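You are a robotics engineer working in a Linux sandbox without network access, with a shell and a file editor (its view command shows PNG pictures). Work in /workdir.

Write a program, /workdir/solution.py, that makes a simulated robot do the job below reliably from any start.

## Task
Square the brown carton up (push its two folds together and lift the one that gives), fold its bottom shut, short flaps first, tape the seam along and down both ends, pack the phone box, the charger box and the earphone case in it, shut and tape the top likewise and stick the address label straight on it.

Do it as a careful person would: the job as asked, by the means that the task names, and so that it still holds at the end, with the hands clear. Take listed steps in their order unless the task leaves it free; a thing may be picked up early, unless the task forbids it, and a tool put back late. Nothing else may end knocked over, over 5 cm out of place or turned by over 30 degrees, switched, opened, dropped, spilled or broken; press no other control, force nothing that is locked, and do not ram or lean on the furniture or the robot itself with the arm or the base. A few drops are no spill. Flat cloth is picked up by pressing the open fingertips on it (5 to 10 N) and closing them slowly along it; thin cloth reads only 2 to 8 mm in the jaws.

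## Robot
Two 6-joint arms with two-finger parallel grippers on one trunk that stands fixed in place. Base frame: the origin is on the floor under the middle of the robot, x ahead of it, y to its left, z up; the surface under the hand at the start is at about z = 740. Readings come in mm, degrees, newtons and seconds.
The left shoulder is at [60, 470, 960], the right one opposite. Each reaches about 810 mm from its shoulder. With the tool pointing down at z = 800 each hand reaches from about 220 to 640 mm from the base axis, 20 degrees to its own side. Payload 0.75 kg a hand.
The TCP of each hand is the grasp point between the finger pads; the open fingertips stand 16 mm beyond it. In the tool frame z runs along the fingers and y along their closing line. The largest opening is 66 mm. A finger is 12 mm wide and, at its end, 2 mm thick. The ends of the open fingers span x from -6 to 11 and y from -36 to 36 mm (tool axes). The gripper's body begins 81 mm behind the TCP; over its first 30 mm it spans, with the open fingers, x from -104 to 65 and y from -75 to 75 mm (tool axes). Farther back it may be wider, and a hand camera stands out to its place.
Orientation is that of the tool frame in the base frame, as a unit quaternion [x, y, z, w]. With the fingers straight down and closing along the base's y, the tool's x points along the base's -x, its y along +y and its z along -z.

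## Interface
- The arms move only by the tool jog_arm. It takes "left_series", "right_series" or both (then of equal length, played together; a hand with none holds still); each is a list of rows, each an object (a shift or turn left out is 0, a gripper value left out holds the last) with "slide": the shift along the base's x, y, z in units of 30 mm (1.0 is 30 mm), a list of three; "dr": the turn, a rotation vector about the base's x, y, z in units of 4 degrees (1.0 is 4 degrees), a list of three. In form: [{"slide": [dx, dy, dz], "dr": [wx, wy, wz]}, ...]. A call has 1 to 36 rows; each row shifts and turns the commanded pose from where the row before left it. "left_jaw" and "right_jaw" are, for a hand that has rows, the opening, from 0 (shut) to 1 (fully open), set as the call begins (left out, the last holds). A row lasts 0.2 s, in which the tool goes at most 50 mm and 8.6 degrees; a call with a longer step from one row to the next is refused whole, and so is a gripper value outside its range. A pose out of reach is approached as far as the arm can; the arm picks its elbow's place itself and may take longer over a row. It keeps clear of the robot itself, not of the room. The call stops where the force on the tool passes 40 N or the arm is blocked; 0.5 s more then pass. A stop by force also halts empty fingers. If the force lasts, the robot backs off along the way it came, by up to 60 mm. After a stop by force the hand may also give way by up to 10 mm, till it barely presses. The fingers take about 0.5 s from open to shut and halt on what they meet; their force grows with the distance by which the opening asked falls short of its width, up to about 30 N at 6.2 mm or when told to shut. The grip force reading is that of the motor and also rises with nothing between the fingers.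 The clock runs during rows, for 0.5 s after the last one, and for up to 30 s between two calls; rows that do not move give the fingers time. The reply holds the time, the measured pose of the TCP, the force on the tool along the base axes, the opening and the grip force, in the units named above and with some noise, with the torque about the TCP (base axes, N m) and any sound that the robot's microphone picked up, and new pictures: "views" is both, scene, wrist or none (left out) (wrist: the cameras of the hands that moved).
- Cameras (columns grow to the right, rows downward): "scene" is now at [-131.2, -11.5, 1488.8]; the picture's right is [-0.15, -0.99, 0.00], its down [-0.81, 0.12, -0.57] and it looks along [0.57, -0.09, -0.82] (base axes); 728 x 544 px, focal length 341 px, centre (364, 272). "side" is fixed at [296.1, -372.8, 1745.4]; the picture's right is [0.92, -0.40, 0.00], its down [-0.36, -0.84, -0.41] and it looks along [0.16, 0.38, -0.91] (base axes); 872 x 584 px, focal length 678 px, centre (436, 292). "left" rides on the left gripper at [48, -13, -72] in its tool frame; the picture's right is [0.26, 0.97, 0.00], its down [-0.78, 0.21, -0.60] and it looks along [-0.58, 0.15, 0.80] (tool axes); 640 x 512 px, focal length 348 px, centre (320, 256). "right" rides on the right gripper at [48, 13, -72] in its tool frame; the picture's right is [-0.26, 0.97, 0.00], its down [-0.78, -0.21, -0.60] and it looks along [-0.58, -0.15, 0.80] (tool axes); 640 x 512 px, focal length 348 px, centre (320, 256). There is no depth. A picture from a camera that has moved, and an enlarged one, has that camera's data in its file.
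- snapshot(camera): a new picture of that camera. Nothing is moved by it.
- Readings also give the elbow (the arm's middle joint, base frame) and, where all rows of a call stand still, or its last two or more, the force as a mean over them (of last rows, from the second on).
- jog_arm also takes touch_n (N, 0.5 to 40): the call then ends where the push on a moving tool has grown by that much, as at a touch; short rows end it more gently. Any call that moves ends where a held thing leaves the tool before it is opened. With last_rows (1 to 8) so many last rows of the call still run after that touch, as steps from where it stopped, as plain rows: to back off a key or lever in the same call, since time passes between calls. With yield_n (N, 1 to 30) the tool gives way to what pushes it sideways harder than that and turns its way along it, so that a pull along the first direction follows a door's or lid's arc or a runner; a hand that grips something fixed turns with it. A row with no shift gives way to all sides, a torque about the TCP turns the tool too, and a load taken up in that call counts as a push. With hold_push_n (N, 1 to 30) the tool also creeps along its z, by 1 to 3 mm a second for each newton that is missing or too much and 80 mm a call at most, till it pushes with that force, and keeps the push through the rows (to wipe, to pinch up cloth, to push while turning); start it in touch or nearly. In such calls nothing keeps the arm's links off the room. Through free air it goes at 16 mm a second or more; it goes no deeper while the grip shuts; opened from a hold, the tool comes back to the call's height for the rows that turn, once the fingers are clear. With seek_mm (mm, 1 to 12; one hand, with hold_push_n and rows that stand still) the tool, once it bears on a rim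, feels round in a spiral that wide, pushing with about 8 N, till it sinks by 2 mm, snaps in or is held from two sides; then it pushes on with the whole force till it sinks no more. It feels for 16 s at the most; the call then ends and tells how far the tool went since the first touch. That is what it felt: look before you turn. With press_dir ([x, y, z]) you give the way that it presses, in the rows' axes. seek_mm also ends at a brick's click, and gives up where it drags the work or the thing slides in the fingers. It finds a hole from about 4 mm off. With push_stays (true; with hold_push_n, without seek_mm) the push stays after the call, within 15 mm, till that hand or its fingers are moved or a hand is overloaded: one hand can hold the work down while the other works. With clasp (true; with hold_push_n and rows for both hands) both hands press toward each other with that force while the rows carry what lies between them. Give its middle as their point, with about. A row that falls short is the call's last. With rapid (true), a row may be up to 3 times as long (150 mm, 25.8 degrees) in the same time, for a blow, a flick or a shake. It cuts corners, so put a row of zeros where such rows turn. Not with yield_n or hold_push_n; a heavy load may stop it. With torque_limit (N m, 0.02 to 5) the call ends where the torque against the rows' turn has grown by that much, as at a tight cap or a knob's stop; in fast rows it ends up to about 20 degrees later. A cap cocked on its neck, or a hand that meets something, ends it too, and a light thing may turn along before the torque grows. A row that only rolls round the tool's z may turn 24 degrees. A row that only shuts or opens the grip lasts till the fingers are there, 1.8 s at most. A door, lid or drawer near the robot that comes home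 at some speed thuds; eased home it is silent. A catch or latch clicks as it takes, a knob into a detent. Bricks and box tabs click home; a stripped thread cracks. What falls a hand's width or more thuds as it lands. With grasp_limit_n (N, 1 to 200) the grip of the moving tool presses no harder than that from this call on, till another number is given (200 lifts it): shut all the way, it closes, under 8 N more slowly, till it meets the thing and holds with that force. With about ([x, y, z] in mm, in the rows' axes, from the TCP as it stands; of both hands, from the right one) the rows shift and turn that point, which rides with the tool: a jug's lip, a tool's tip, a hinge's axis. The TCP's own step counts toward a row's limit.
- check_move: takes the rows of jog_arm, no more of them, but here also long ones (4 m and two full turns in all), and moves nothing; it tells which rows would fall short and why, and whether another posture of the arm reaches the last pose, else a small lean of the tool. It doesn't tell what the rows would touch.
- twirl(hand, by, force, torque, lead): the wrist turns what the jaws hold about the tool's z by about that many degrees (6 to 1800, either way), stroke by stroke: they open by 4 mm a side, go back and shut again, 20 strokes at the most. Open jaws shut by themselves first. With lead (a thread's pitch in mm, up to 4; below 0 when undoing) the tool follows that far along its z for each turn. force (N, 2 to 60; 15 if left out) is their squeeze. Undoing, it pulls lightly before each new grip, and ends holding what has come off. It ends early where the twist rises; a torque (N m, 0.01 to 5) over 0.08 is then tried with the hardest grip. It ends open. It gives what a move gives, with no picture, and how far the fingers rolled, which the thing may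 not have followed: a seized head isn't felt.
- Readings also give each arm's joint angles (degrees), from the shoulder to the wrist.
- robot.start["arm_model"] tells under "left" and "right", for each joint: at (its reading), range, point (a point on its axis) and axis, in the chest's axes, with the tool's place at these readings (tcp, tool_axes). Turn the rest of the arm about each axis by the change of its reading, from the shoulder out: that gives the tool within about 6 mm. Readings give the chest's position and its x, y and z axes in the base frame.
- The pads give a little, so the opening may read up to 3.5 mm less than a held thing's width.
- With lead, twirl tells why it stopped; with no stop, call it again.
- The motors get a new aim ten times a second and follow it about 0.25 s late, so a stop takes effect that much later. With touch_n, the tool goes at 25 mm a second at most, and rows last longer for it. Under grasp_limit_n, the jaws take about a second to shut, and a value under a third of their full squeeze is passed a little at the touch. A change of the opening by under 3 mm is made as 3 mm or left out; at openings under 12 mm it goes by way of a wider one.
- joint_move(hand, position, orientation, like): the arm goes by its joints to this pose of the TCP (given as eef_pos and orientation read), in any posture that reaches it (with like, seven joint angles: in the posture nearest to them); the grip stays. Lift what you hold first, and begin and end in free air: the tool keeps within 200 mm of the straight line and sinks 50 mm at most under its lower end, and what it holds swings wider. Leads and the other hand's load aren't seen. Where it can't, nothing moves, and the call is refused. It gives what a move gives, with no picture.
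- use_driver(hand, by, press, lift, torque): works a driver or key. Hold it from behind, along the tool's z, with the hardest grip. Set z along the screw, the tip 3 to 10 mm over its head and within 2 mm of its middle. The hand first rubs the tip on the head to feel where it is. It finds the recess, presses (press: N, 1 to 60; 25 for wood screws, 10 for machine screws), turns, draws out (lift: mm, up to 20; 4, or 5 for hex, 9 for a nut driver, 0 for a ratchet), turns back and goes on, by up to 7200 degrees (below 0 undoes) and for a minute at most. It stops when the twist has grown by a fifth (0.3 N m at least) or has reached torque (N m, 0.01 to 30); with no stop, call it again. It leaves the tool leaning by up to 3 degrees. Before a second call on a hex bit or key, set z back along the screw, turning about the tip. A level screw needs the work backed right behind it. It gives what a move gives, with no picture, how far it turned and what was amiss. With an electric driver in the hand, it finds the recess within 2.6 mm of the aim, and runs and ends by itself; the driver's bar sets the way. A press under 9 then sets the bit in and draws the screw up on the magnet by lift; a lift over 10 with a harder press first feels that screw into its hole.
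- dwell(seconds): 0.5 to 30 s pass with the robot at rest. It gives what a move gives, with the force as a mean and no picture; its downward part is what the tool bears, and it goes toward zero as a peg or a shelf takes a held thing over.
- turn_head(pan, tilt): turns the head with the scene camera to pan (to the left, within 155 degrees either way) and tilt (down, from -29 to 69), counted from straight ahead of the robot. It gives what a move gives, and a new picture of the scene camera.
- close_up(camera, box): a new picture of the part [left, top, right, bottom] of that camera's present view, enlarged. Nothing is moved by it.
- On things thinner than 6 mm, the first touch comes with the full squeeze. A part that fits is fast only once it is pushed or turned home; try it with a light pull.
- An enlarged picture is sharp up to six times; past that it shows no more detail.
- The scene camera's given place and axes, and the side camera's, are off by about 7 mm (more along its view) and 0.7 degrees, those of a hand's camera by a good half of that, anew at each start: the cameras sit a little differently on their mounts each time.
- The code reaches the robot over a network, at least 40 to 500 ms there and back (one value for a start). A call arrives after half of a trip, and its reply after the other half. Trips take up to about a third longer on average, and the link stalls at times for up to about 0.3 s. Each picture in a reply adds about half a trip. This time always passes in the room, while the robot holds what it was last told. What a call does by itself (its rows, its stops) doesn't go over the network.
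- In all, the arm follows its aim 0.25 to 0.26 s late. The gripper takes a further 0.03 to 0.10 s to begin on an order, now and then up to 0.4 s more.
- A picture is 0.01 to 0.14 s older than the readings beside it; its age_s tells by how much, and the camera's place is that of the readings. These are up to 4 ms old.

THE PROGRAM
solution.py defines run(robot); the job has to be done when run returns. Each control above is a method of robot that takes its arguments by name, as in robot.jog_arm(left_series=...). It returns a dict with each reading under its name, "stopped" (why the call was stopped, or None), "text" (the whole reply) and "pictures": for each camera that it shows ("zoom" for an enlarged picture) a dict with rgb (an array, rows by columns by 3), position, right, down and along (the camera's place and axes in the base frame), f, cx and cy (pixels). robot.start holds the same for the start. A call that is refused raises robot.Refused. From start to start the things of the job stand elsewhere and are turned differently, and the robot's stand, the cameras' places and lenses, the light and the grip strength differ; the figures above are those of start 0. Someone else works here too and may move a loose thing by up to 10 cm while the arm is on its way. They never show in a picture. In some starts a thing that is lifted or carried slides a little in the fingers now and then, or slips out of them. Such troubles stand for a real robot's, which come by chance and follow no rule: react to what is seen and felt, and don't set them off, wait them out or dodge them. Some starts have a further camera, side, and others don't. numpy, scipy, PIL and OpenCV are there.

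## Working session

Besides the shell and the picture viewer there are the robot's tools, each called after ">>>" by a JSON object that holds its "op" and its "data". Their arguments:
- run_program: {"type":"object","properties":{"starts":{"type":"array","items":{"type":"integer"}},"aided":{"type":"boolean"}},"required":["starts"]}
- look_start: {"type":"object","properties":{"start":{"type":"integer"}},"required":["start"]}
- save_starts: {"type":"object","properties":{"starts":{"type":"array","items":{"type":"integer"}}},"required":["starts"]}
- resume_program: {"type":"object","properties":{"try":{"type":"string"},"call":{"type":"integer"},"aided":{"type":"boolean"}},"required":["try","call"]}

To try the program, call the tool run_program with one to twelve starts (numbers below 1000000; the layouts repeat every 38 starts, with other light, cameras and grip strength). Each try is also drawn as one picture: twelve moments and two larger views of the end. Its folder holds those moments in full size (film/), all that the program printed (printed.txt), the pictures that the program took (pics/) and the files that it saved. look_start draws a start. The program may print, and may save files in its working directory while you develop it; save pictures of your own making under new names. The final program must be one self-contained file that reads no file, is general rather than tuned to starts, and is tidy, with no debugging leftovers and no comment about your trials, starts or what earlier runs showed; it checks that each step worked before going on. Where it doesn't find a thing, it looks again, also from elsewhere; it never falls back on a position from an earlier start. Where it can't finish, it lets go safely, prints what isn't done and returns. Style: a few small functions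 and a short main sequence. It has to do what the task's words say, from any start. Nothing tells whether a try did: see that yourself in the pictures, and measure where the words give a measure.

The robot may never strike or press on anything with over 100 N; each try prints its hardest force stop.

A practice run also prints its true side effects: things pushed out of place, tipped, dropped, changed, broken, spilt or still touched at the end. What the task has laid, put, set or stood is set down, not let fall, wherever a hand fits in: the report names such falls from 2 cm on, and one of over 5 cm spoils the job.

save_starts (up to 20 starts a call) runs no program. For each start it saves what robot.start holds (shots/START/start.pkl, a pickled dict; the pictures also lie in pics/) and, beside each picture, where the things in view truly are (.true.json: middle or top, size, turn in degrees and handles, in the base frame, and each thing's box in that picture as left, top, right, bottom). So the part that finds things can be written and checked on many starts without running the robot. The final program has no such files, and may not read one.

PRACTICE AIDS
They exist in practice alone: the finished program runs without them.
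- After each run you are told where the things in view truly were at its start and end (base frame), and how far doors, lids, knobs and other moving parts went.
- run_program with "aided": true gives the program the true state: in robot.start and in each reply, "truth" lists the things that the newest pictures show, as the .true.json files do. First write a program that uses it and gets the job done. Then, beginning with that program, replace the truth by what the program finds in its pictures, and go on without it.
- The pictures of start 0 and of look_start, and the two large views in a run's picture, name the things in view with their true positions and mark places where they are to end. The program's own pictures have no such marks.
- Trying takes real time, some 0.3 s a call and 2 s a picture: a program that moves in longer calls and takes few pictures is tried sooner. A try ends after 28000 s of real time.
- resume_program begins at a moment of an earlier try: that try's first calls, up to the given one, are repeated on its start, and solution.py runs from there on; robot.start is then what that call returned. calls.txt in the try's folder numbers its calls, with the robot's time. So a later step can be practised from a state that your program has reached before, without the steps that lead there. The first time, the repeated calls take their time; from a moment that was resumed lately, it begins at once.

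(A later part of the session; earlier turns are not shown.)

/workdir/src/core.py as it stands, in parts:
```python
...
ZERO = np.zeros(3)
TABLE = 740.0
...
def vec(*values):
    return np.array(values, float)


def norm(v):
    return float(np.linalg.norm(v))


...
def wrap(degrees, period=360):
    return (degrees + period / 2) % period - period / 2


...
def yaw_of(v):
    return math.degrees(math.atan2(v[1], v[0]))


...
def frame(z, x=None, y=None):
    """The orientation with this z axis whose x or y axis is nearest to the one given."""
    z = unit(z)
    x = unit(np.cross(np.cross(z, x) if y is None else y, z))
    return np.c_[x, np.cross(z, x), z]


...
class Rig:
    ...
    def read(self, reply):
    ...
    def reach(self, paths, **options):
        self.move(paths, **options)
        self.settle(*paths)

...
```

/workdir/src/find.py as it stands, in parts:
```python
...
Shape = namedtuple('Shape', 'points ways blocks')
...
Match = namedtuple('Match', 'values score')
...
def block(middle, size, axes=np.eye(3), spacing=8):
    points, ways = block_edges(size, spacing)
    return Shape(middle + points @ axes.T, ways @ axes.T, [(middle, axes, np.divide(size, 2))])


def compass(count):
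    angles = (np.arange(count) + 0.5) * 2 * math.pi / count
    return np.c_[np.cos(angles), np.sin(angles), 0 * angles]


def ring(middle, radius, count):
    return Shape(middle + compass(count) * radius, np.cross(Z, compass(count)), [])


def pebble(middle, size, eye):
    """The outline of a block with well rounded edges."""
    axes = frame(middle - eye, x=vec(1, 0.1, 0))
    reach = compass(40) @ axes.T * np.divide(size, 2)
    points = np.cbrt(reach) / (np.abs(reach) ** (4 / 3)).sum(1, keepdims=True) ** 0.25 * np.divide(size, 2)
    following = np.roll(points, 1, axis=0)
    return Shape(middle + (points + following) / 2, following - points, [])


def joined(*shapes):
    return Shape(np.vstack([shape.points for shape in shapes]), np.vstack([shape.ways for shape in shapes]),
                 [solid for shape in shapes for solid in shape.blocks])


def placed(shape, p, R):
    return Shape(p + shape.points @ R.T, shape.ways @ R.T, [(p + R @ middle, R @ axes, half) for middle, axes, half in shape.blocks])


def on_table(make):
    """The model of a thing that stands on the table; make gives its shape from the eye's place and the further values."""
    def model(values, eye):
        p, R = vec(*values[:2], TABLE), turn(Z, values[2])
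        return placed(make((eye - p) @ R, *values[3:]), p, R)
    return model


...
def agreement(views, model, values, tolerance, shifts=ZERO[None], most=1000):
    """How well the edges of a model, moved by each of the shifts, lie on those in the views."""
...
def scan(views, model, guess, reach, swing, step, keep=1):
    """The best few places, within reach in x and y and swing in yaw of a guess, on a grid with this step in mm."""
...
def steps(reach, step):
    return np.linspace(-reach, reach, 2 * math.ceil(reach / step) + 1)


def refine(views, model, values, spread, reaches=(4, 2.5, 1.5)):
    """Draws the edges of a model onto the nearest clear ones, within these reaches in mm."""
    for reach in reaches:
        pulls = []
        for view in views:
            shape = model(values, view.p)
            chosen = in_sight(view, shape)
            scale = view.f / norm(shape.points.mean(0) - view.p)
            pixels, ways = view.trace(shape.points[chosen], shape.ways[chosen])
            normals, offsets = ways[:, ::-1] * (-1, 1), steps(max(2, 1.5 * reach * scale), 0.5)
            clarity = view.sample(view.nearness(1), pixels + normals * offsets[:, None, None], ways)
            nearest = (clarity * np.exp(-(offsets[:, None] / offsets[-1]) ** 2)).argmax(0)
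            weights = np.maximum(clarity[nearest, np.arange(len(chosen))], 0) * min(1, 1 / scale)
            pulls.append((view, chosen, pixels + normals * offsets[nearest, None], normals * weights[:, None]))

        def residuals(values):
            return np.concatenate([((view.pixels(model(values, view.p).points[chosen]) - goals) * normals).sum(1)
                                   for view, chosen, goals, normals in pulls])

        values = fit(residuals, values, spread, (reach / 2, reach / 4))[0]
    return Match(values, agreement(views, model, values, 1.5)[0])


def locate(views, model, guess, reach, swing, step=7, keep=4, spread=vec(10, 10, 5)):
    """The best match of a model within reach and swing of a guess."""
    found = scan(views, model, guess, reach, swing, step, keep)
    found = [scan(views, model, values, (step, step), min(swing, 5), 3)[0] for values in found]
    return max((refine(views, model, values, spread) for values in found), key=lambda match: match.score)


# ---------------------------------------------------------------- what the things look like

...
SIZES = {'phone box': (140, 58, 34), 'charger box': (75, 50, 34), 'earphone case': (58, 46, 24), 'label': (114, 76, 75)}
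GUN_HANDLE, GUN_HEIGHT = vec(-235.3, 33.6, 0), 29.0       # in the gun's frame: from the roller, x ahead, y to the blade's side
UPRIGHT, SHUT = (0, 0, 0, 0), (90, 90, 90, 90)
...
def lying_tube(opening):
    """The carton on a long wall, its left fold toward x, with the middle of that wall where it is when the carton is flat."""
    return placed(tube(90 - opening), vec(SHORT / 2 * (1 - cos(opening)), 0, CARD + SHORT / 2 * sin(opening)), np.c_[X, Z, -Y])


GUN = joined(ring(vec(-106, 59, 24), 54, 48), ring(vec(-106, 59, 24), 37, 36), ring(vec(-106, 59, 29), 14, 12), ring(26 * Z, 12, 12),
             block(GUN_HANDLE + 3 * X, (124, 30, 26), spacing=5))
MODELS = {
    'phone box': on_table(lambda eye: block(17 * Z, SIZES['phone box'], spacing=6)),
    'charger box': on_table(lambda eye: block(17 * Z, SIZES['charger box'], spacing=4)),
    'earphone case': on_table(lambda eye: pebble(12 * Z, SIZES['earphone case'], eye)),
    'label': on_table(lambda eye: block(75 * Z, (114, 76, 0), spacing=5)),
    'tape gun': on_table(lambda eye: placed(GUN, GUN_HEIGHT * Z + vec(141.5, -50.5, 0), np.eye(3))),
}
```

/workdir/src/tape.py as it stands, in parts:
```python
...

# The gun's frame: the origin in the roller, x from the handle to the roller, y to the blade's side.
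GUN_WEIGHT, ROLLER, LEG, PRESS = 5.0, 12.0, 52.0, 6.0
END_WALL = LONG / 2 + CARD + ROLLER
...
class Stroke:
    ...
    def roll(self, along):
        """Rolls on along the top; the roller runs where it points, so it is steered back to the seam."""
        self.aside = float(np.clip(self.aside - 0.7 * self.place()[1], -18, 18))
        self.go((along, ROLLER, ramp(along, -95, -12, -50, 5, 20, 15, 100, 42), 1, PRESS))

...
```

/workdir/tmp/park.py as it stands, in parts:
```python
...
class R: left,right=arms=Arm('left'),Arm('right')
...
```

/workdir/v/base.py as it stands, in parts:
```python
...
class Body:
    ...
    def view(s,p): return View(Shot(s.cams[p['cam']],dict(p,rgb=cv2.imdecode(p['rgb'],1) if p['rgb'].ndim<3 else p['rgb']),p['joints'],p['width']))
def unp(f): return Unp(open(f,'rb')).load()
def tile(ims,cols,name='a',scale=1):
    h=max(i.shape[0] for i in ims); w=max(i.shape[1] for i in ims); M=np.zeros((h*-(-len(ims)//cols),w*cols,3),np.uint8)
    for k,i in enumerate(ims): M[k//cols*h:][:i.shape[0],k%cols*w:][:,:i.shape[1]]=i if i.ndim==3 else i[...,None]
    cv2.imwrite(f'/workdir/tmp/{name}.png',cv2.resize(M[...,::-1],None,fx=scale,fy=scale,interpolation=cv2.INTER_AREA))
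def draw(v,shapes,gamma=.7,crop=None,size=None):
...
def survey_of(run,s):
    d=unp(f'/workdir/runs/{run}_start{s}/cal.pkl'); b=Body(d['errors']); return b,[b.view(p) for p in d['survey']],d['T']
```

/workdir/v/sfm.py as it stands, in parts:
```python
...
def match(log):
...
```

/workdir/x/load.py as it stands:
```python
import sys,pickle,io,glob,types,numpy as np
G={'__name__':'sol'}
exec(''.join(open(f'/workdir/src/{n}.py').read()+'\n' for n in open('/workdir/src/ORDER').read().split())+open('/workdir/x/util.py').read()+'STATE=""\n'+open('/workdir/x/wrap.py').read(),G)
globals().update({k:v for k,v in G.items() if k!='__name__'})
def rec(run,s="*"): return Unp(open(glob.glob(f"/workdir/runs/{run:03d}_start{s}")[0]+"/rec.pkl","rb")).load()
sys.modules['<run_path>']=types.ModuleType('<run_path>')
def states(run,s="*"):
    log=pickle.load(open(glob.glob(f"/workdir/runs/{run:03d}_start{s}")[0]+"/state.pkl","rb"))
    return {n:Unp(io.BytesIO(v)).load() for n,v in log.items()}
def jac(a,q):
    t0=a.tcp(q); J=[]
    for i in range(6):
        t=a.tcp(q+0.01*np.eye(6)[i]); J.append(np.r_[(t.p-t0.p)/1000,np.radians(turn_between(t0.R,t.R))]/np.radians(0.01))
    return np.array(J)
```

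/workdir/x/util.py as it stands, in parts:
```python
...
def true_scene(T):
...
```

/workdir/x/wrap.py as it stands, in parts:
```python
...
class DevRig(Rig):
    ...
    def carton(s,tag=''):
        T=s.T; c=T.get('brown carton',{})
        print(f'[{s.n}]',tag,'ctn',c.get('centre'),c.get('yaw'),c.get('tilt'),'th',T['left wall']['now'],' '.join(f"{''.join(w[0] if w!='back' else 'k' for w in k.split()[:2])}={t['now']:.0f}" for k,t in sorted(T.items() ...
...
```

View /workdir/tmp/a.png

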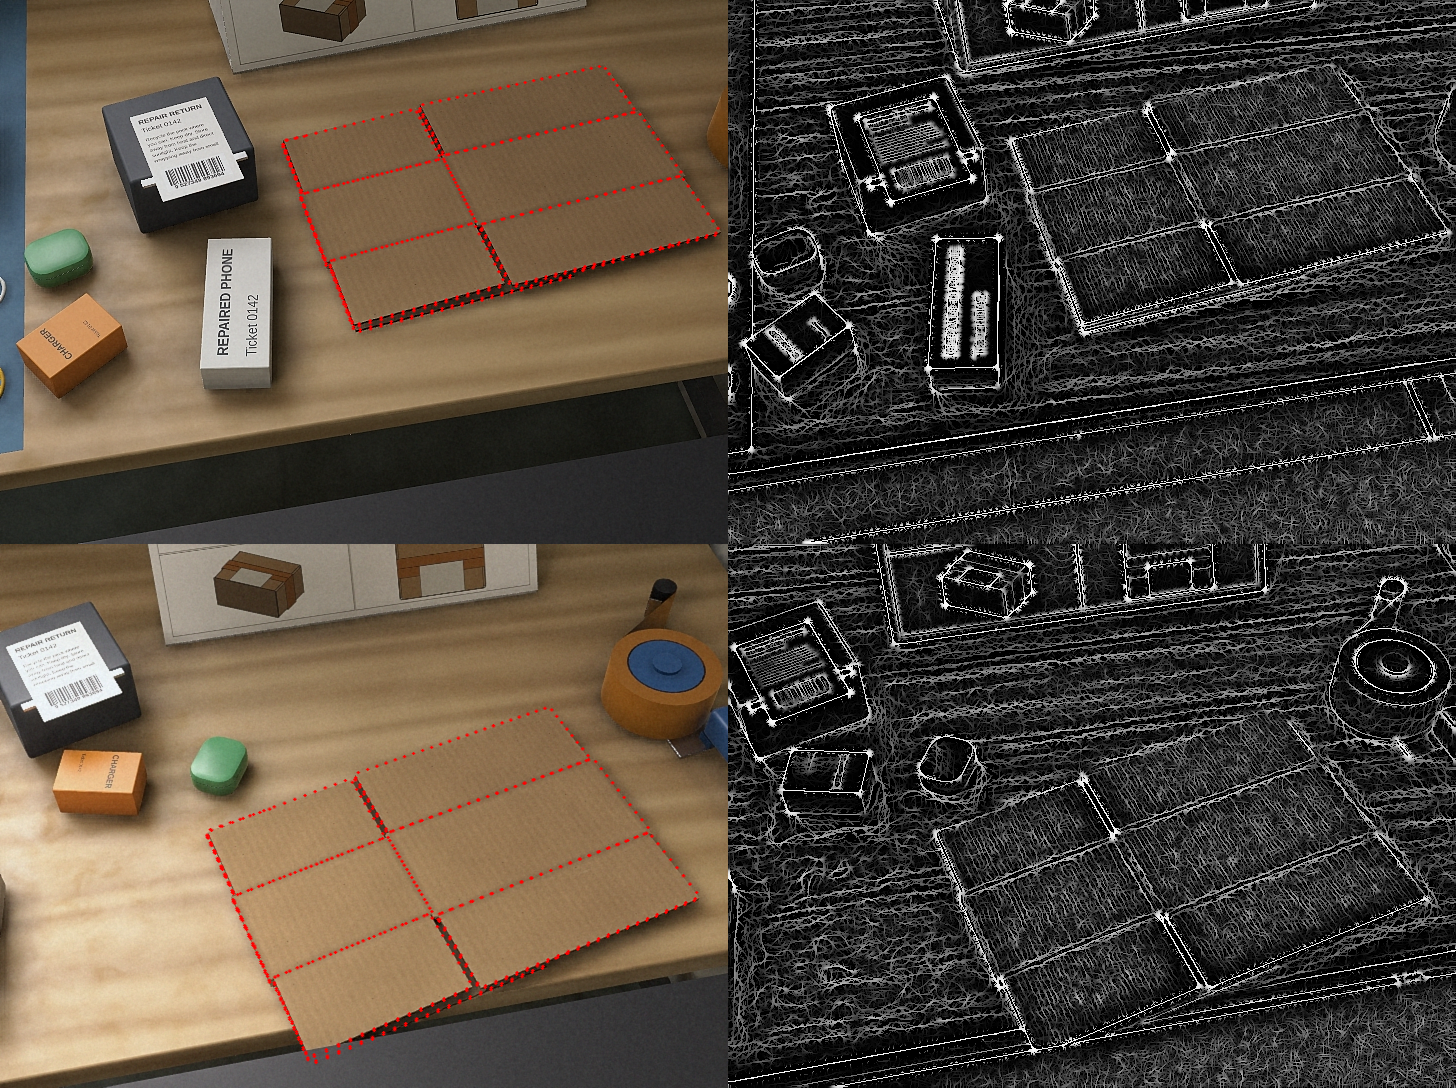

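```bash
cd /workdir; python3 - <<'E'
p='/workdir/src/find.py'; s=open(p).read()
s=s.replace("return Match(values, agreement(views, model, values, 1.5)[0])","return Match(values, np.mean([agreement(views, model, values, tolerance) for tolerance in (2, 5)]))")
a=s.index('def locate('); b=s.index('# ---------------------------------------------------------------- what the things')
s=s[:a]+'''def locate(views, model, guesses, reach, swing, step=6, keep=2, spread=vec(10, 10, 5)):
    """The best match of a model within reach and swing of some guesses."""
    found = [values for guess in guesses for values in scan(views, model, guess, reach, swing, step, keep)]
    found = [scan(views, model, values, (step, step), min(swing, 5), 3)[0] for values in found]
    return max((refine(views, model, values, spread) for values in found), key=lambda match: match.score)


def patches(view, kind, middle, reach, keep=3):
    """The places within reach of a middle where something of this kind stands out most by its colour."""
    x, y = np.meshgrid(middle[0] + steps(reach[0] + 60, 4), middle[1] + steps(reach[1] + 60, 4))
    pixels = np.float32(view.pixels(np.dstack([x, y, np.full_like(x, TABLE + kind.height)])))
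    plan = cv2.remap(np.log(view.rgb + np.float32(12)) @ np.float32(kind.tint), pixels, None, cv2.INTER_LINEAR, None, cv2.BORDER_REPLICATE)
    contrast = cv2.GaussianBlur(plan, (0, 0), kind.radius / 8) - cv2.GaussianBlur(plan, (0, 0), kind.radius / 3)
    peaks = (contrast >= cv2.dilate(contrast, np.ones((15, 15)))) & (np.abs(x - middle[0]) < reach[0] + 30) & (np.abs(y - middle[1]) < reach[1] + 30)
    return np.c_[x[peaks], y[peaks]][np.argsort(-contrast[peaks])[:keep]]


def search(views, kind, guess, reach, swing):
    places = [guess[:2], *patches(views[0], kind, guess, reach)]
    return locate(views, kind.model, [vec(*place, guess[2]) for place in places], (kind.radius, kind.radius), swing, 5)


'''+s[b:]
a=s.index('GUN = joined')
s=s[:a]+'''GUN = joined(ring(vec(-106, 59, 24), 54, 48), ring(vec(-106, 59, 24), 37, 36), ring(vec(-106, 59, 29), 14, 12), ring(26 * Z, 12, 12),
             block(GUN_HANDLE + 3 * X, (124, 30, 26), spacing=5))
GUN_HUB = vec(-106, 59, 0)
# A model, and the thing's most telling patch: weights of log red, green and blue that mark it, its height and its radius.
Kind = namedtuple('Kind', 'model tint height radius')
KINDS = {
    'phone box': Kind(on_table(lambda eye: block(17 * Z, SIZES['phone box'], spacing=6)), (-0.4, 0, 1), 28, 45),
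    'charger box': Kind(on_table(lambda eye: block(17 * Z, SIZES['charger box'], spacing=4)), (1, -0.7, -0.3), 20, 28),
    'earphone case': Kind(on_table(lambda eye: pebble(12 * Z, SIZES['earphone case'], eye)), (-0.7, 1, -0.3), 14, 24),
    'label': Kind(on_table(lambda eye: block(75 * Z, (114, 76, 0), spacing=5)), (0.3, 0.3, 0.4), 75, 38),
    'tape gun': Kind(on_table(lambda eye: placed(GUN, GUN_HEIGHT * Z - GUN_HUB, np.eye(3))), (-1, 0, 1), 54, 30),
}
'''
s=s.replace("""    points = np.cbrt(reach) / (np.abs(reach) ** (4 / 3)).sum(1, keepdims=True) ** 0.25 * np.divide(size, 2)""","""    points = np.sign(reach) * np.abs(reach) ** (1 / (PW - 1)) / (np.abs(reach) ** (PW / (PW - 1))).sum(1, keepdims=True) ** (1 / PW) * np.divide(size, 2)""").replace("def pebble(middle, size, eye):","def pebble(middle, size, eye, PW=5):")
open(p,'w').write(s)
E
cat > v/t.py <<'E'
exec(open('/workdir/v/base.py').read())
SS=[8,37,22,28,6,13,2,15]; ims=[]; D=[]
for s in SS:
    d=unp(f'runs/106_start{s}/cal.pkl'); b=Body(d['errors']); T=d['T']; sc=true_scene(T)
    vs=[b.view(p) for p in d['ex']['gun']]; g=sc.gun.p+sc.gun.R@GUN_HUB
    def gun(eye,rz=53,R=54,r=37,cz=58,cr=14,ox=106,oy=-59,oz=55,hx=-126,hy=-25.4,hz=29,L=124,W=30,H=26,hy2=0):
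        h=block(ZERO,(124,30,26),spacing=5); k=vec(L/124,W/30,H/26); h=Shape(h.points*k+vec(hx,hy,hz),h.ways,[(vec(hx,hy,hz),np.eye(3),vec(L,W,H)/2)])
        return joined(ring(rz*Z,R,48),ring(rz*Z,r,36),ring(cz*Z,cr,12),ring(vec(ox,oy,oz),12,12),h)
    Gm=on_table(gun); m=search(vs,KINDS['tape gun'],vec(*g[:2],0),(100,100),40); m2=refine(vs,Gm,np.r_[m.values,gun.__defaults__],np.r_[5,5,3,[4]*15],(5,4,3,2,1.5))
    print(s,(m.values-[*g[:2],yaw_of(sc.gun.R[:,0])]).round(),round(m.score,2),(m2.values[:3]-[*g[:2],yaw_of(sc.gun.R[:,0])]).round(),m2.values[3:].round(),round(m2.score,2)); D.append(m2.values[3:])
    if s==8: ims+=[draw(v,[(Gm,m2.values)]) for v in vs[:2]]
    if 'earphone case' in d['ex']:
        vs=[b.view(p) for p in d['ex']['earphone case']]; c=sc.goods['earphone case']; C=on_table(lambda eye,p,L,W,H:pebble(H/2*Z,(L,W,H),eye,p))
        m=search(vs[::-1],KINDS['earphone case'],vec(*c.centre[:2],0),(100,100),90); m2=refine(vs,C,np.r_[m.values,5,58,46,24],vec(5,5,5,2,3,3,3)); print('   case',(m.values-[*c.centre[:2],yaw_of(c.along)]).round(),round(m.score,2),m2.values[3:].round(1))
        if s==8: ims+=[draw(vs[0],[(C,m2.values)]),draw(vs[1],[(C,m2.values)])]
print(np.median(D,0)); tile(ims,2)
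E
python3 v/t.py
```

```text
8 [ 0. -1. -1.] 0.37 [ 0. -1. -0.] [  55.   54.   38.   59.   14.  105.  -60.   57. -124.  -25.   28.  126.   27.   30.    0.] 0.44
   case [  -0.   -2. -176.] 0.4 [ 4.1 57.7 46.4 26.6]
37 [ 4.  3. -1.] 0.34 [ 4.  3. -0.] [  53.   54.   37.   57.   14.  107.  -59.   55. -125.  -28.   27.  125.   23.   26.    0.] 0.44
   case [3. 1. 1.] 0.39 [ 3.7 58.3 46.6 30. ]
22 [-8. -3. -2.] 0.31 [-8. -4. -1.] [  51.   54.   38.   55.   14.  105.  -60.   52. -126.  -27.   27.  126.   22.   26.    0.] 0.52
   case [ -8.  -5. 176.] 0.28 [ 4.3 61.7 46.8 23.5]
28 [-0. -0. -2.] 0.31 [-0. -0. -1.] [  51.   54.   38.   55.   14.  105.  -60.   52. -124.  -27.   26.  125.   22.   26.    0.] 0.49
   case [-4. -2.  6.] 0.31 [ 4.4 58.7 45.8 23.9]
6 [ 6. -0. -2.] 0.38 [ 6. -0. -1.] [  53.   54.   38.   57.   14.  105.  -60.   55. -124.  -27.   28.  126.   22.   26.    0.] 0.48
   case [ 3. -1.  3.] 0.25 [ 3.8 60.3 46.3 26.6]
13 [-5. -4. -2.] 0.35 [-5. -4. -1.] [  52.   54.   38.   56.   14.  105.  -60.   54. -124.  -28.   27.  128.   21.   28.    0.] 0.52
   case [-0. -4.  2.] 0.28 [ 3.7 60.7 46.9 24.2]
2 [-2.  1. -1.] 0.36 [-2.  1. -0.] [  54.   54.   36.   58.   14.  105.  -60.   55. -126.  -28.   30.  124.   22.   26.    0.] 0.46
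   case [ -5.  -2. 181.] 0.36 [ 4.9 56.3 46.4 26.6]
15 [ 4.  2. -1.] 0.37 [ 4.  2. -1.] [  55.   54.   37.   59.   14.  104.  -59.   58. -125.  -25.   30.  122.   27.   26.    0.] 0.43
   case [  3.  -2. 185.] 0.21 [ 4.7 61.7 46.1 23.9]
[  53.07   53.97   37.66   57.08   13.87  105.23  -59.74   54.94 -124.49  -27.33   27.54  125.44   22.33   25.99    0.  ]
```

View /workdir/tmp/a.png

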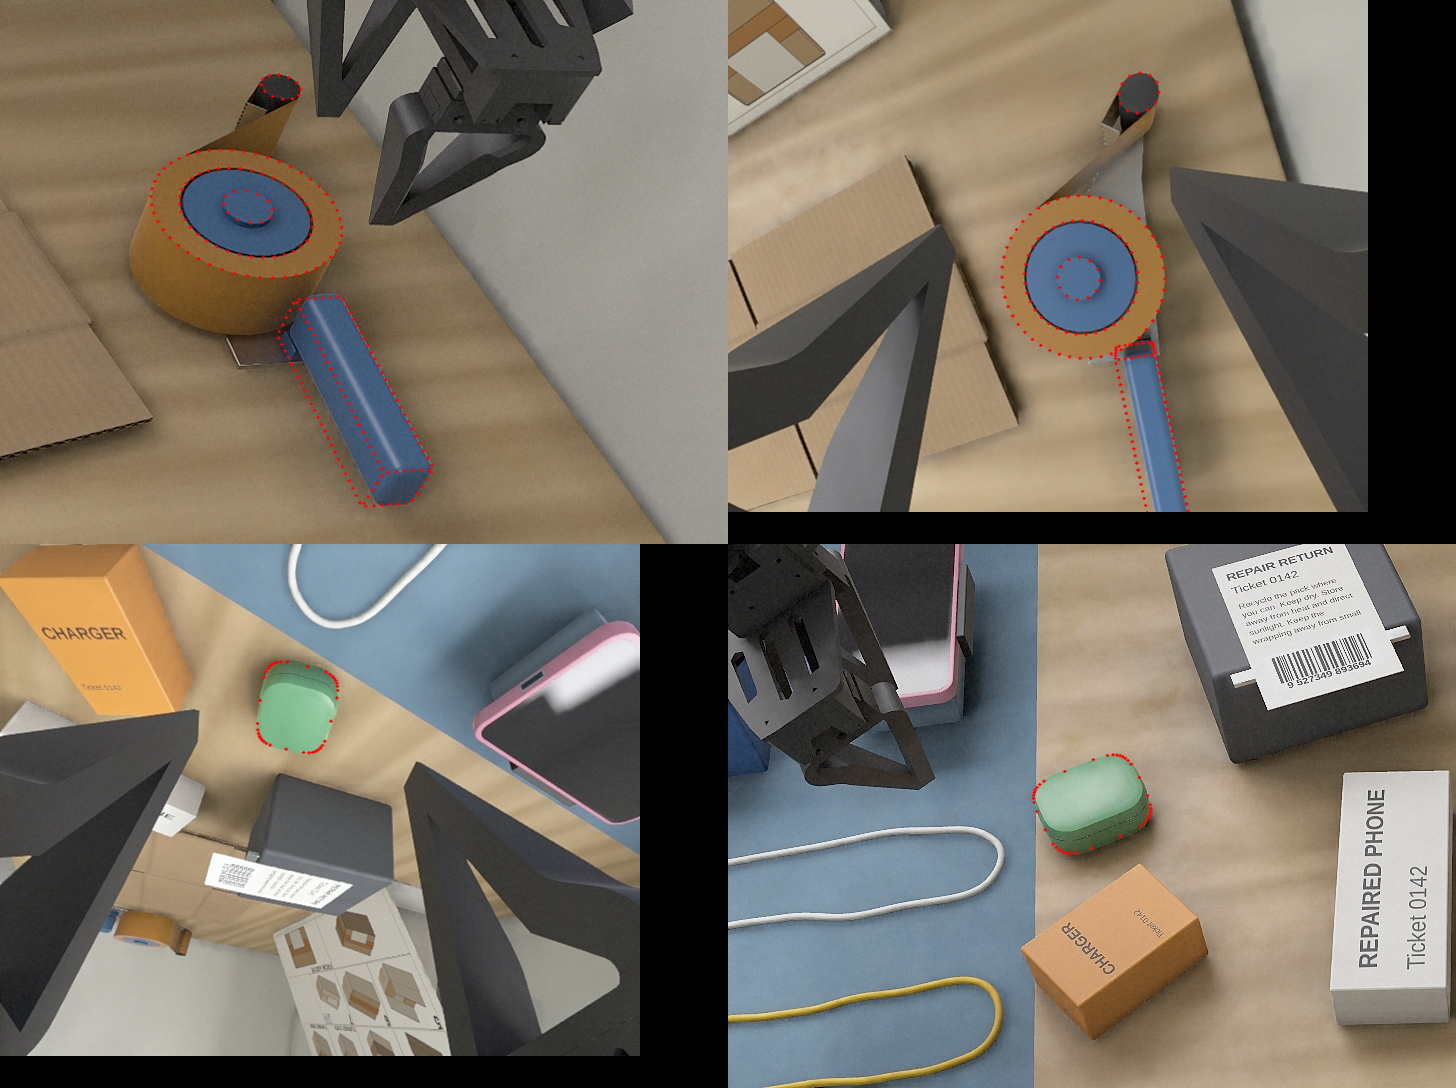

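```bash
cd /workdir; python3 - <<'E'
p='/workdir/src/find.py'; s=open(p).read()
a=s.index('def pebble'); b=s.index('def joined')
s=s[:a]+'''def pebble(middle, size, eye):
    """The outline of a block with well rounded edges."""
    reach = compass(90) @ frame(middle - eye, x=vec(1, 0.1, 0)).T * np.divide(size, 2)
    rim = np.cbrt(reach) / (np.abs(reach) ** (4 / 3)).sum(1, keepdims=True) ** 0.25 * np.divide(size, 2)
    run = np.cumsum(np.linalg.norm(rim - np.roll(rim, 1, axis=0), axis=1))
    points = np.array([np.interp(np.linspace(0, run[-1], 41), run, column, period=run[-1]) for column in rim.T]).T
    return Shape(middle + (points[1:] + points[:-1]) / 2, np.diff(points, axis=0), [])


'''+s[b:]
a=s.index('GUN = joined'); b=s.index('# A model, and the')
s=s[:a]+'''GUN = joined(ring(GUN_HUB + 24 * Z, 54, 48), ring(GUN_HUB + 24 * Z, 38, 36), ring(GUN_HUB + 28 * Z, 14, 12), ring(26 * Z, 12, 16),
             block(GUN_HANDLE + 5 * X, (125, 22, 26), spacing=6))
'''+s[b:]
s=s.replace("GUN_HANDLE, GUN_HEIGHT = vec(-235.3, 33.6, 0), 29.0       # in the gun's frame: from the roller, x ahead, y to the blade's side",
"# The gun's frame: the origin in the roller, x from the handle to the roller, y to the blade's side.\nGUN_HANDLE, GUN_HUB, GUN_HEIGHT = vec(-235, 32.6, 0), vec(-105.2, 59.7, 0), 29.0")
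s=s.replace("pebble(12 * Z, SIZES['earphone case'], eye)","pebble(12 * Z, (59, 46.5, 26), eye)")
a=s.index('def patches'); b=s.index('def search')
s=s[:a]+'''def plan_of(view, tint, x, y, height=0.0):
    """A weighted sum of log red, green and blue, on a level grid."""
    points = np.dstack(np.meshgrid(x, y, [TABLE + height], indexing='ij'))
    shade = np.log(view.rgb + np.float32(12)) @ np.float32(tint)
    return cv2.remap(shade, np.float32(view.pixels(points)), None, cv2.INTER_LINEAR, None, cv2.BORDER_REPLICATE)


def patches(view, kind, middle, reach, keep=3):
    """The places within reach of a middle where something of this kind stands out most by its colour."""
    x, y = (middle[i] + steps(reach[i] + 60, 4) for i in (0, 1))
    plan = plan_of(view, kind.tint, x, y, kind.height)
    contrast = cv2.GaussianBlur(plan, (0, 0), kind.radius / 8) - cv2.GaussianBlur(plan, (0, 0), kind.radius / 3)
    i, j = np.nonzero(np.pad((contrast >= cv2.dilate(contrast, np.ones((15, 15))))[8:-8, 8:-8], 8))
    return np.c_[x[i], y[j]][np.argsort(-contrast[i, j])[:keep]]


'''+s[b:]
s+='''FLAT = on_table(lambda eye: lying_tube(2))


def bare_wood(view):
    """The x at which the table begins, and the y at which the mat does."""
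    x, y = np.arange(200, 400, 4), np.arange(130, 330, 4)
    edge = x[np.diff(np.percentile(plan_of(view, (1, 0, -1), x, np.arange(-400, 150, 8)), 35, axis=1)).argmax()] + 14
    return edge, y[np.diff(np.median(plan_of(view, (-1, 0, 1), edge + np.arange(20, 260, 6), y), axis=0)).argmax()] + 2
'''
open(p,'w').write(s)
E
sed -i "/^# The gun's frame: the origin/d" src/tape.py
cat > v/t.py <<'E'
exec(open('/workdir/v/base.py').read())
SS=[8,37,22,28,6,13,2,15]
for s in SS:
    b,V,T=survey_of(106,s); sc=true_scene(T); out=[]; t=time.time()
    jobs=[(k,V[1],vec(470,80,0),(210,200),90,(*sc.goods[k].centre[:2],yaw_of(sc.goods[k].along))) for k in sc.goods]
    jobs+=[('label',V[1],vec(600,110,0),(130,160),50,(*sc.feeder[1].centre[:2],yaw_of(sc.feeder[1].along)))]
    jobs+=[('tape gun',V[3],vec(520,-500,0),(130,130),35,(*(sc.gun.p+sc.gun.R@GUN_HUB)[:2],T['blue tape gun']['yaw']))]
    jobs+=[('flat',V[2],vec(430,-180,90),(150,170),95,(*sc.carton.centre[:2],yaw_of(sc.carton.along)))]
    for k,v,g,r,sw,true in jobs:
        m=search([v],KINDS[k],g,r,sw) if k in KINDS else locate([v],FLAT,[g],r,sw,10,5)
        e=m.values-true; e[2]=wrap(e[2],360 if k in('tape gun','flat') else 180)
        out.append(f'{k[:4]} {e.round().astype(int)} {m.score*100:.0f}')
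    print(s,*out,bare_wood(V[0]),sc.edge,sc.mat,f'{time.time()-t:.0f}s')
E
python3 v/t.py; cat tmp/park.py
```

```text
8 char [ 0 -2  0] 51 phon [ 1 -1  0] 50 earp [ 1 -1  1] 39 labe [ 0 -1  0] 56 tape [ 1 -3  0] 48 flat [ 0 -2  0] 39 (np.int64(286), np.int64(164)) 290.0 171.0 6s
37 char [199 116 -75] 22 phon [3 4 0] 50 earp [4 3 0] 41 labe [5 4 0] 48 tape [ 3  2 -1] 48 flat [ 3  2 -1] 32 (np.int64(238), np.int64(168)) 240.0 170.0 5s
22 char [-4 -6  0] 52 phon [-4 -4  0] 49 earp [-5 -5 -2] 36 labe [-6 -7 -1] 57 tape [-12  -4  -1] 51 flat [-8 -5 -1] 33 (np.int64(230), np.int64(160)) 240.0 170.0 7s
28 char [-2 -2  0] 44 phon [300 -59  20] 24 earp [-3 -1  3] 43 labe [-4 -2  0] 59 tape [-3  1  0] 46 flat [0 0 0] 30 (np.int64(234), np.int64(264)) 240.0 271.0 6s
6 char [ 3 -1  0] 51 phon [ 3 -1  0] 53 earp [ 3 -1  1] 46 labe [ 3 -1  0] 55 tape [ 5 -1 -1] 48 flat [ 3 -1  0] 31 (np.int64(234), np.int64(264)) 190.0 271.0 6s
13 char [ 2 -4  0] 50 phon [ 0 -4  0] 52 earp [ 0 -5  2] 41 labe [ 1 -7 -1] 56 tape [-7 -5 -1] 50 flat [-4 -5  0] 37 (np.int64(234), np.int64(260)) 240.0 271.0 5s
2 char [-3 -2  0] 55 phon [-3 -2  0] 53 earp [-2 -1  1] 40 labe [-3 -2  0] 62 tape [-3 -1  0] 48 flat [-4 -2  0] 31 (np.int64(234), np.int64(264)) 240.0 270.0 6s
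15 char [-12   3  90] 31 phon [ 5 -1  0] 51 earp [ 5 -1  0] 51 labe [ 6 -1 -1] 56 tape [ 5 -1 -1] 46 flat [4 0 0] 39 (np.int64(238), np.int64(264)) 240.0 270.0 6s
exec(open('/workdir/x/load.py').read())
sys.path.insert(0,'/workdir'); from tab import truth
import time
class R: left,right=arms=Arm('left'),Arm('right')
S=.33; W,H=int(960*S),int(560*S); tiles=[]
for s in range(38):
    T={k.replace('brown carton ',''):v for k,v in truth(s).items()}
    if 'back wall' not in T:
        c=T['brown carton']; T['back wall']={'axis':level(c['yaw']-90),'centre':tv(c['centre'])+150*level(c['yaw'])}
    sc=true_scene(T); use=zones_in_use(sc); im=np.full((H,W,3),255,np.uint8)
    px=lambda P:np.int32(np.c_[(340-P[:,1])*S,(760-P[:,0])*S])
    for u in use: cv2.fillPoly(im,[px(outline(u))],(200,225,240))
    for f in sc.feeder: cv2.polylines(im,[px(outline(f))],True,0)
    cols={'charger box':(0,130,255),'phone box':(130,130,130),'earphone case':(0,170,0)}
    for k,g in sc.goods.items(): cv2.polylines(im,[px(outline(g))],True,cols[k])
    log=[]; t0=time.time()
    for i in range(7):
        p=plan_clearing(R,sc)
        if not p: break
        k,a,c=p; g=c.good; sc.goods[k]=g if g.size[0]>g.size[1] else Thing(g.centre,np.cross(Z,g.along),sc.goods[k].size); log.append(f'{k[0]}{a.arm.name[0].upper()}{a.lean}')
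    bad=[(k,round(overlap(g,use))) for k,g in sc.goods.items() if overlap(g,use)>20]
    for k,g in sc.goods.items(): cv2.fillPoly(im,[px(outline(g))],cols[k])
    box=with_spread_flaps(packing_spot(sc),SEAM); log.append('|')
    for k,g in sc.goods.items():
        p=packing_grip(R,g,around(sc,k)+[box]); log.append(f'{p.arm.name[0]}{p.lean}' if p else 'NO-'+k)
    print(s,*log,*bad,round(time.time()-t0),end=' ;  ')
    cv2.polylines(im,[px(np.array([[sc.edge,-600],[sc.edge,sc.mat],[750,sc.mat]]))],False,0); cv2.polylines(im,[px(outline(box))],True,0)
    cv2.putText(im,f'{s}',(W-30,15),0,.45,(0,0,0),1); im[0]=im[:,0]=100; tiles.append(im)
tiles+=[tiles[0]*0]*2
cv2.imwrite('/workdir/tmp/a.png',np.vstack([np.hstack(tiles[i:i+5]) for i in range(0,40,5)]))
```

```bash
cd /workdir; cat > v/t.py <<'E'
exec(open('/workdir/v/base.py').read())
D=[survey_of(106,s) for s in [8,37,22,28,6,13,2,15]]+[survey_of(105,19)]
for k,tints in (('phone box',[(-.4,0,1),(0,.4,.6),(0,1,0),(.3,.3,.4),(-.2,.4,.6)]),('charger box',[(1,-.7,-.3),(1,-1,0),(1,0,-1),(1,-.5,-.5),(1,-.5,-.2),(1,-.8,0)])):
  for tint in tints:
    for rad in (KINDS[k].radius,KINDS[k].radius*.7):
        o=[]
        for b,V,T in D:
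            P=patches(V[1],KINDS[k]._replace(tint=tint,radius=rad),vec(470,80),(210,200),8); d=np.linalg.norm(P-T[k]['centre'][:2],axis=1); o.append(f'{d.argmin()}:{d.min():.0f}')
        print(k[:4],tint,round(rad),*o)
E
python3 v/t.py
```

```text
phon (-0.4, 0, 1) 45 1:21 1:20 1:31 3:25 1:37 1:16 1:29 1:30 1:39
phon (-0.4, 0, 1) 31 1:43 2:38 3:39 3:39 2:37 0:36 1:41 1:36 2:35
phon (0, 0.4, 0.6) 45 1:30 2:26 1:29 2:22 1:46 1:17 1:29 1:36 2:41
phon (0, 0.4, 0.6) 31 5:43 3:34 2:43 2:35 2:37 1:36 1:41 2:32 4:34
phon (0, 1, 0) 45 7:33 2:23 1:29 2:24 1:51 1:17 2:28 3:32 2:41
phon (0, 1, 0) 31 7:43 4:34 1:43 2:36 3:40 1:32 1:41 3:32 6:30
phon (0.3, 0.3, 0.4) 45 4:30 2:23 1:29 2:24 1:51 1:17 1:28 2:32 2:41
phon (0.3, 0.3, 0.4) 31 7:43 4:34 1:43 2:36 3:37 1:32 1:41 2:32 5:30
phon (-0.2, 0.4, 0.6) 45 2:28 1:26 1:29 1:22 1:46 1:17 1:29 1:30 1:41
phon (-0.2, 0.4, 0.6) 31 4:43 3:38 3:39 1:35 2:37 1:36 1:41 2:36 3:35
char (1, -0.7, -0.3) 28 0:29 0:40 0:31 0:35 0:16 2:26 0:29 0:28 0:35
char (1, -0.7, -0.3) 20 0:33 0:40 0:36 0:31 0:26 1:33 0:35 0:29 0:34
char (1, -1, 0) 28 0:29 0:40 0:31 0:35 0:21 2:26 0:30 0:28 0:35
char (1, -1, 0) 20 0:37 0:40 0:36 0:31 0:26 3:31 7:33 0:33 0:34
char (1, 0, -1) 28 0:28 0:40 0:31 0:35 0:16 2:26 0:29 0:25 0:35
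char (1, 0, -1) 20 0:32 0:38 0:36 0:31 0:26 1:33 0:35 0:29 0:34
char (1, -0.5, -0.5) 28 0:29 0:40 0:31 0:35 0:16 2:26 0:29 0:25 0:35
char (1, -0.5, -0.5) 20 0:33 0:40 0:36 0:31 0:26 1:33 0:35 0:29 0:34
char (1, -0.5, -0.2) 28 1:17 1:29 0:25 1:25 0:17 2:26 0:22 0:25 0:30
char (1, -0.5, -0.2) 20 2:28 2:36 1:31 0:31 3:27 0:30 6:34 1:29 0:30
char (1, -0.8, 0) 28 1:17 1:33 0:25 1:25 0:17 1:26 0:23 0:25 0:30
char (1, -0.8, 0) 20 2:28 2:36 3:28 0:31 4:27 2:33 6:31 0:29 0:30
```

```bash
cd /workdir; python3 - <<'E'
p='/workdir/src/find.py'; s=open(p).read()
a=s.index('def search'); b=s.index('# ---------------------------------------------------------------- what the things')
s=s[:a]+'''def search(views, kind, guess, reach, swing):
    """The best match of a kind of thing, among the places that its colour or its rough outline point to."""
    guesses = [vec(*place, guess[2]) for place in patches(views[0], kind, guess, reach)]
    guesses += [vec(*values[:2], guess[2]) for values in scan(views, kind.model, guess, reach, swing, 8, 3)]
    return locate(views, kind.model, guesses, (45, 45), swing, 5)


'''+s[b:]
s=s.replace("(-0.4, 0, 1), 28, 45)","(-0.2, 0.4, 0.6), 28, 45)").replace("(1, -0.7, -0.3), 20, 28)","(1, -0.5, -0.3), 12, 28)")
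open(p,'w').write(s)
E
cat > v/sv.py <<'E'
exec(open('/workdir/v/base.py').read())
SS=[8,37,22,28,6,13,2,15]
for s in SS:
    b,V,T=survey_of(106,s); sc=true_scene(T); out=[]; t=time.time()
    jobs=[(k,V[1],vec(470,80,0),(210,200),90,(*sc.goods[k].centre[:2],yaw_of(sc.goods[k].along))) for k in sc.goods]
    jobs+=[('label',V[1],vec(600,110,0),(130,160),50,(*sc.feeder[1].centre[:2],yaw_of(sc.feeder[1].along)))]
    for k,v,g,r,sw,true in jobs:
        m=search([v],KINDS[k],g,r,sw)
        e=m.values-true; e[2]=wrap(e[2],180)
        out.append(f'{k[:4]} {e.round().astype(int)} {m.score*100:.0f}')
    print(s,*out,f'{time.time()-t:.0f}s')
E
python3 v/sv.py; python3 tmp/park.py
```

```text
8 char [ 0 -2  0] 52 phon [ 1 -1  0] 50 earp [ 2 -1  0] 38 labe [ 0 -1  0] 56 7s
37 char [3 3 0] 48 phon [3 4 0] 50 earp [4 3 1] 40 labe [5 4 1] 49 6s
22 char [-4 -6  1] 52 phon [-4 -5  0] 49 earp [-5 -5 -1] 37 labe [-5 -7 -1] 57 5s
28 char [-2 -2  0] 45 phon [-1 -2  0] 45 earp [-2 -1  3] 44 labe [-3 -2  0] 60 5s
6 char [ 3 -1  0] 51 phon [ 3 -1  0] 53 earp [ 3 -1  1] 46 labe [ 3 -1  0] 56 5s
13 char [ 2 -4  0] 50 phon [ 0 -4  0] 52 earp [ 0 -5  3] 42 labe [ 0 -7 -1] 57 5s
2 char [-3 -2  0] 55 phon [-3 -2 -1] 53 earp [-2 -1  0] 40 labe [-3 -1  0] 63 5s
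15 char [ 7  0 -1] 57 phon [ 5 -1  0] 51 earp [ 5 -1  1] 52 labe [ 6 -1  0] 56 5s
0 pL20 eL20 | l28 l28 l28 0 ;  1 pL20 | l28 l28 l28 0 ;  2 pL20 | l28 l28 l28 0 ;  3 cL20 pL20 | l28 l28 l28 0 ;  4 | l28 l28 l28 0 ;  5 pL20 | l28 l28 l28 0 ;  6 cR28 pL20 | r28 l28 l28 0 ;  7 | l28 l28 l28 0 ;  8 cL20 | l28 NO-phone box l28 ('phone box', 30401) 1 ;  9 | l28 l28 l28 0 ;  10 | l28 l28 l28 0 ;  11 eL20 | l28 l28 l20 0 ;  12 cL20 eL20 | l28 l28 l28 0 ;  13 pL28 | l28 l28 l38 1 ;  14 pL20 eR38 | l28 l28 r28 1 ;  15 eL20 | l28 l28 l28 0 ;  16 cL20 | l28 l28 l28 0 ;  17 pL20 | l28 l28 l28 0 ;  18 pL20 | l28 l28 l28 0 ;  19 pL20 | l28 l28 l28 0 ;  20 pL20 | l28 l28 l28 0 ;  21 pL20 eR45 | l28 l28 l28 0 ;  22 pL20 | l28 l28 NO-earphone case ('earphone case', 9704) 1 ;  23 | l28 l28 l28 0 ;  24 pL20 eL28 | l28 l28 l28 0 ;  25 pL20 eR45 | l28 r28 l28 1 ;  26 eL20 | l28 l28 l28 0 ;  27 pL20 eL20 | l28 r28 l28 0 ;  28 eR20 | NO-charger box l28 r28 1 ;  29 pL20 eL28 | l28 l28 l28 0 ;  30 pL20 eL20 | l28 r28 l28 0 ;  31 | l28 l28 l28 0 ;  32 pL20 | l28 r28 l28 0 ;  33 | l28 l28 l28 0 ;  34 cL20 pL20 | l28 l28 NO-earphone case 2 ;  35 pL20 eL20 | NO-charger box l28 l28 0 ;  36 pL20 eL20 | l28 l28 l28 0 ;  37 eL20 | l28 NO-phone box l28 ('phone box', 28858) 2 ;  
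```

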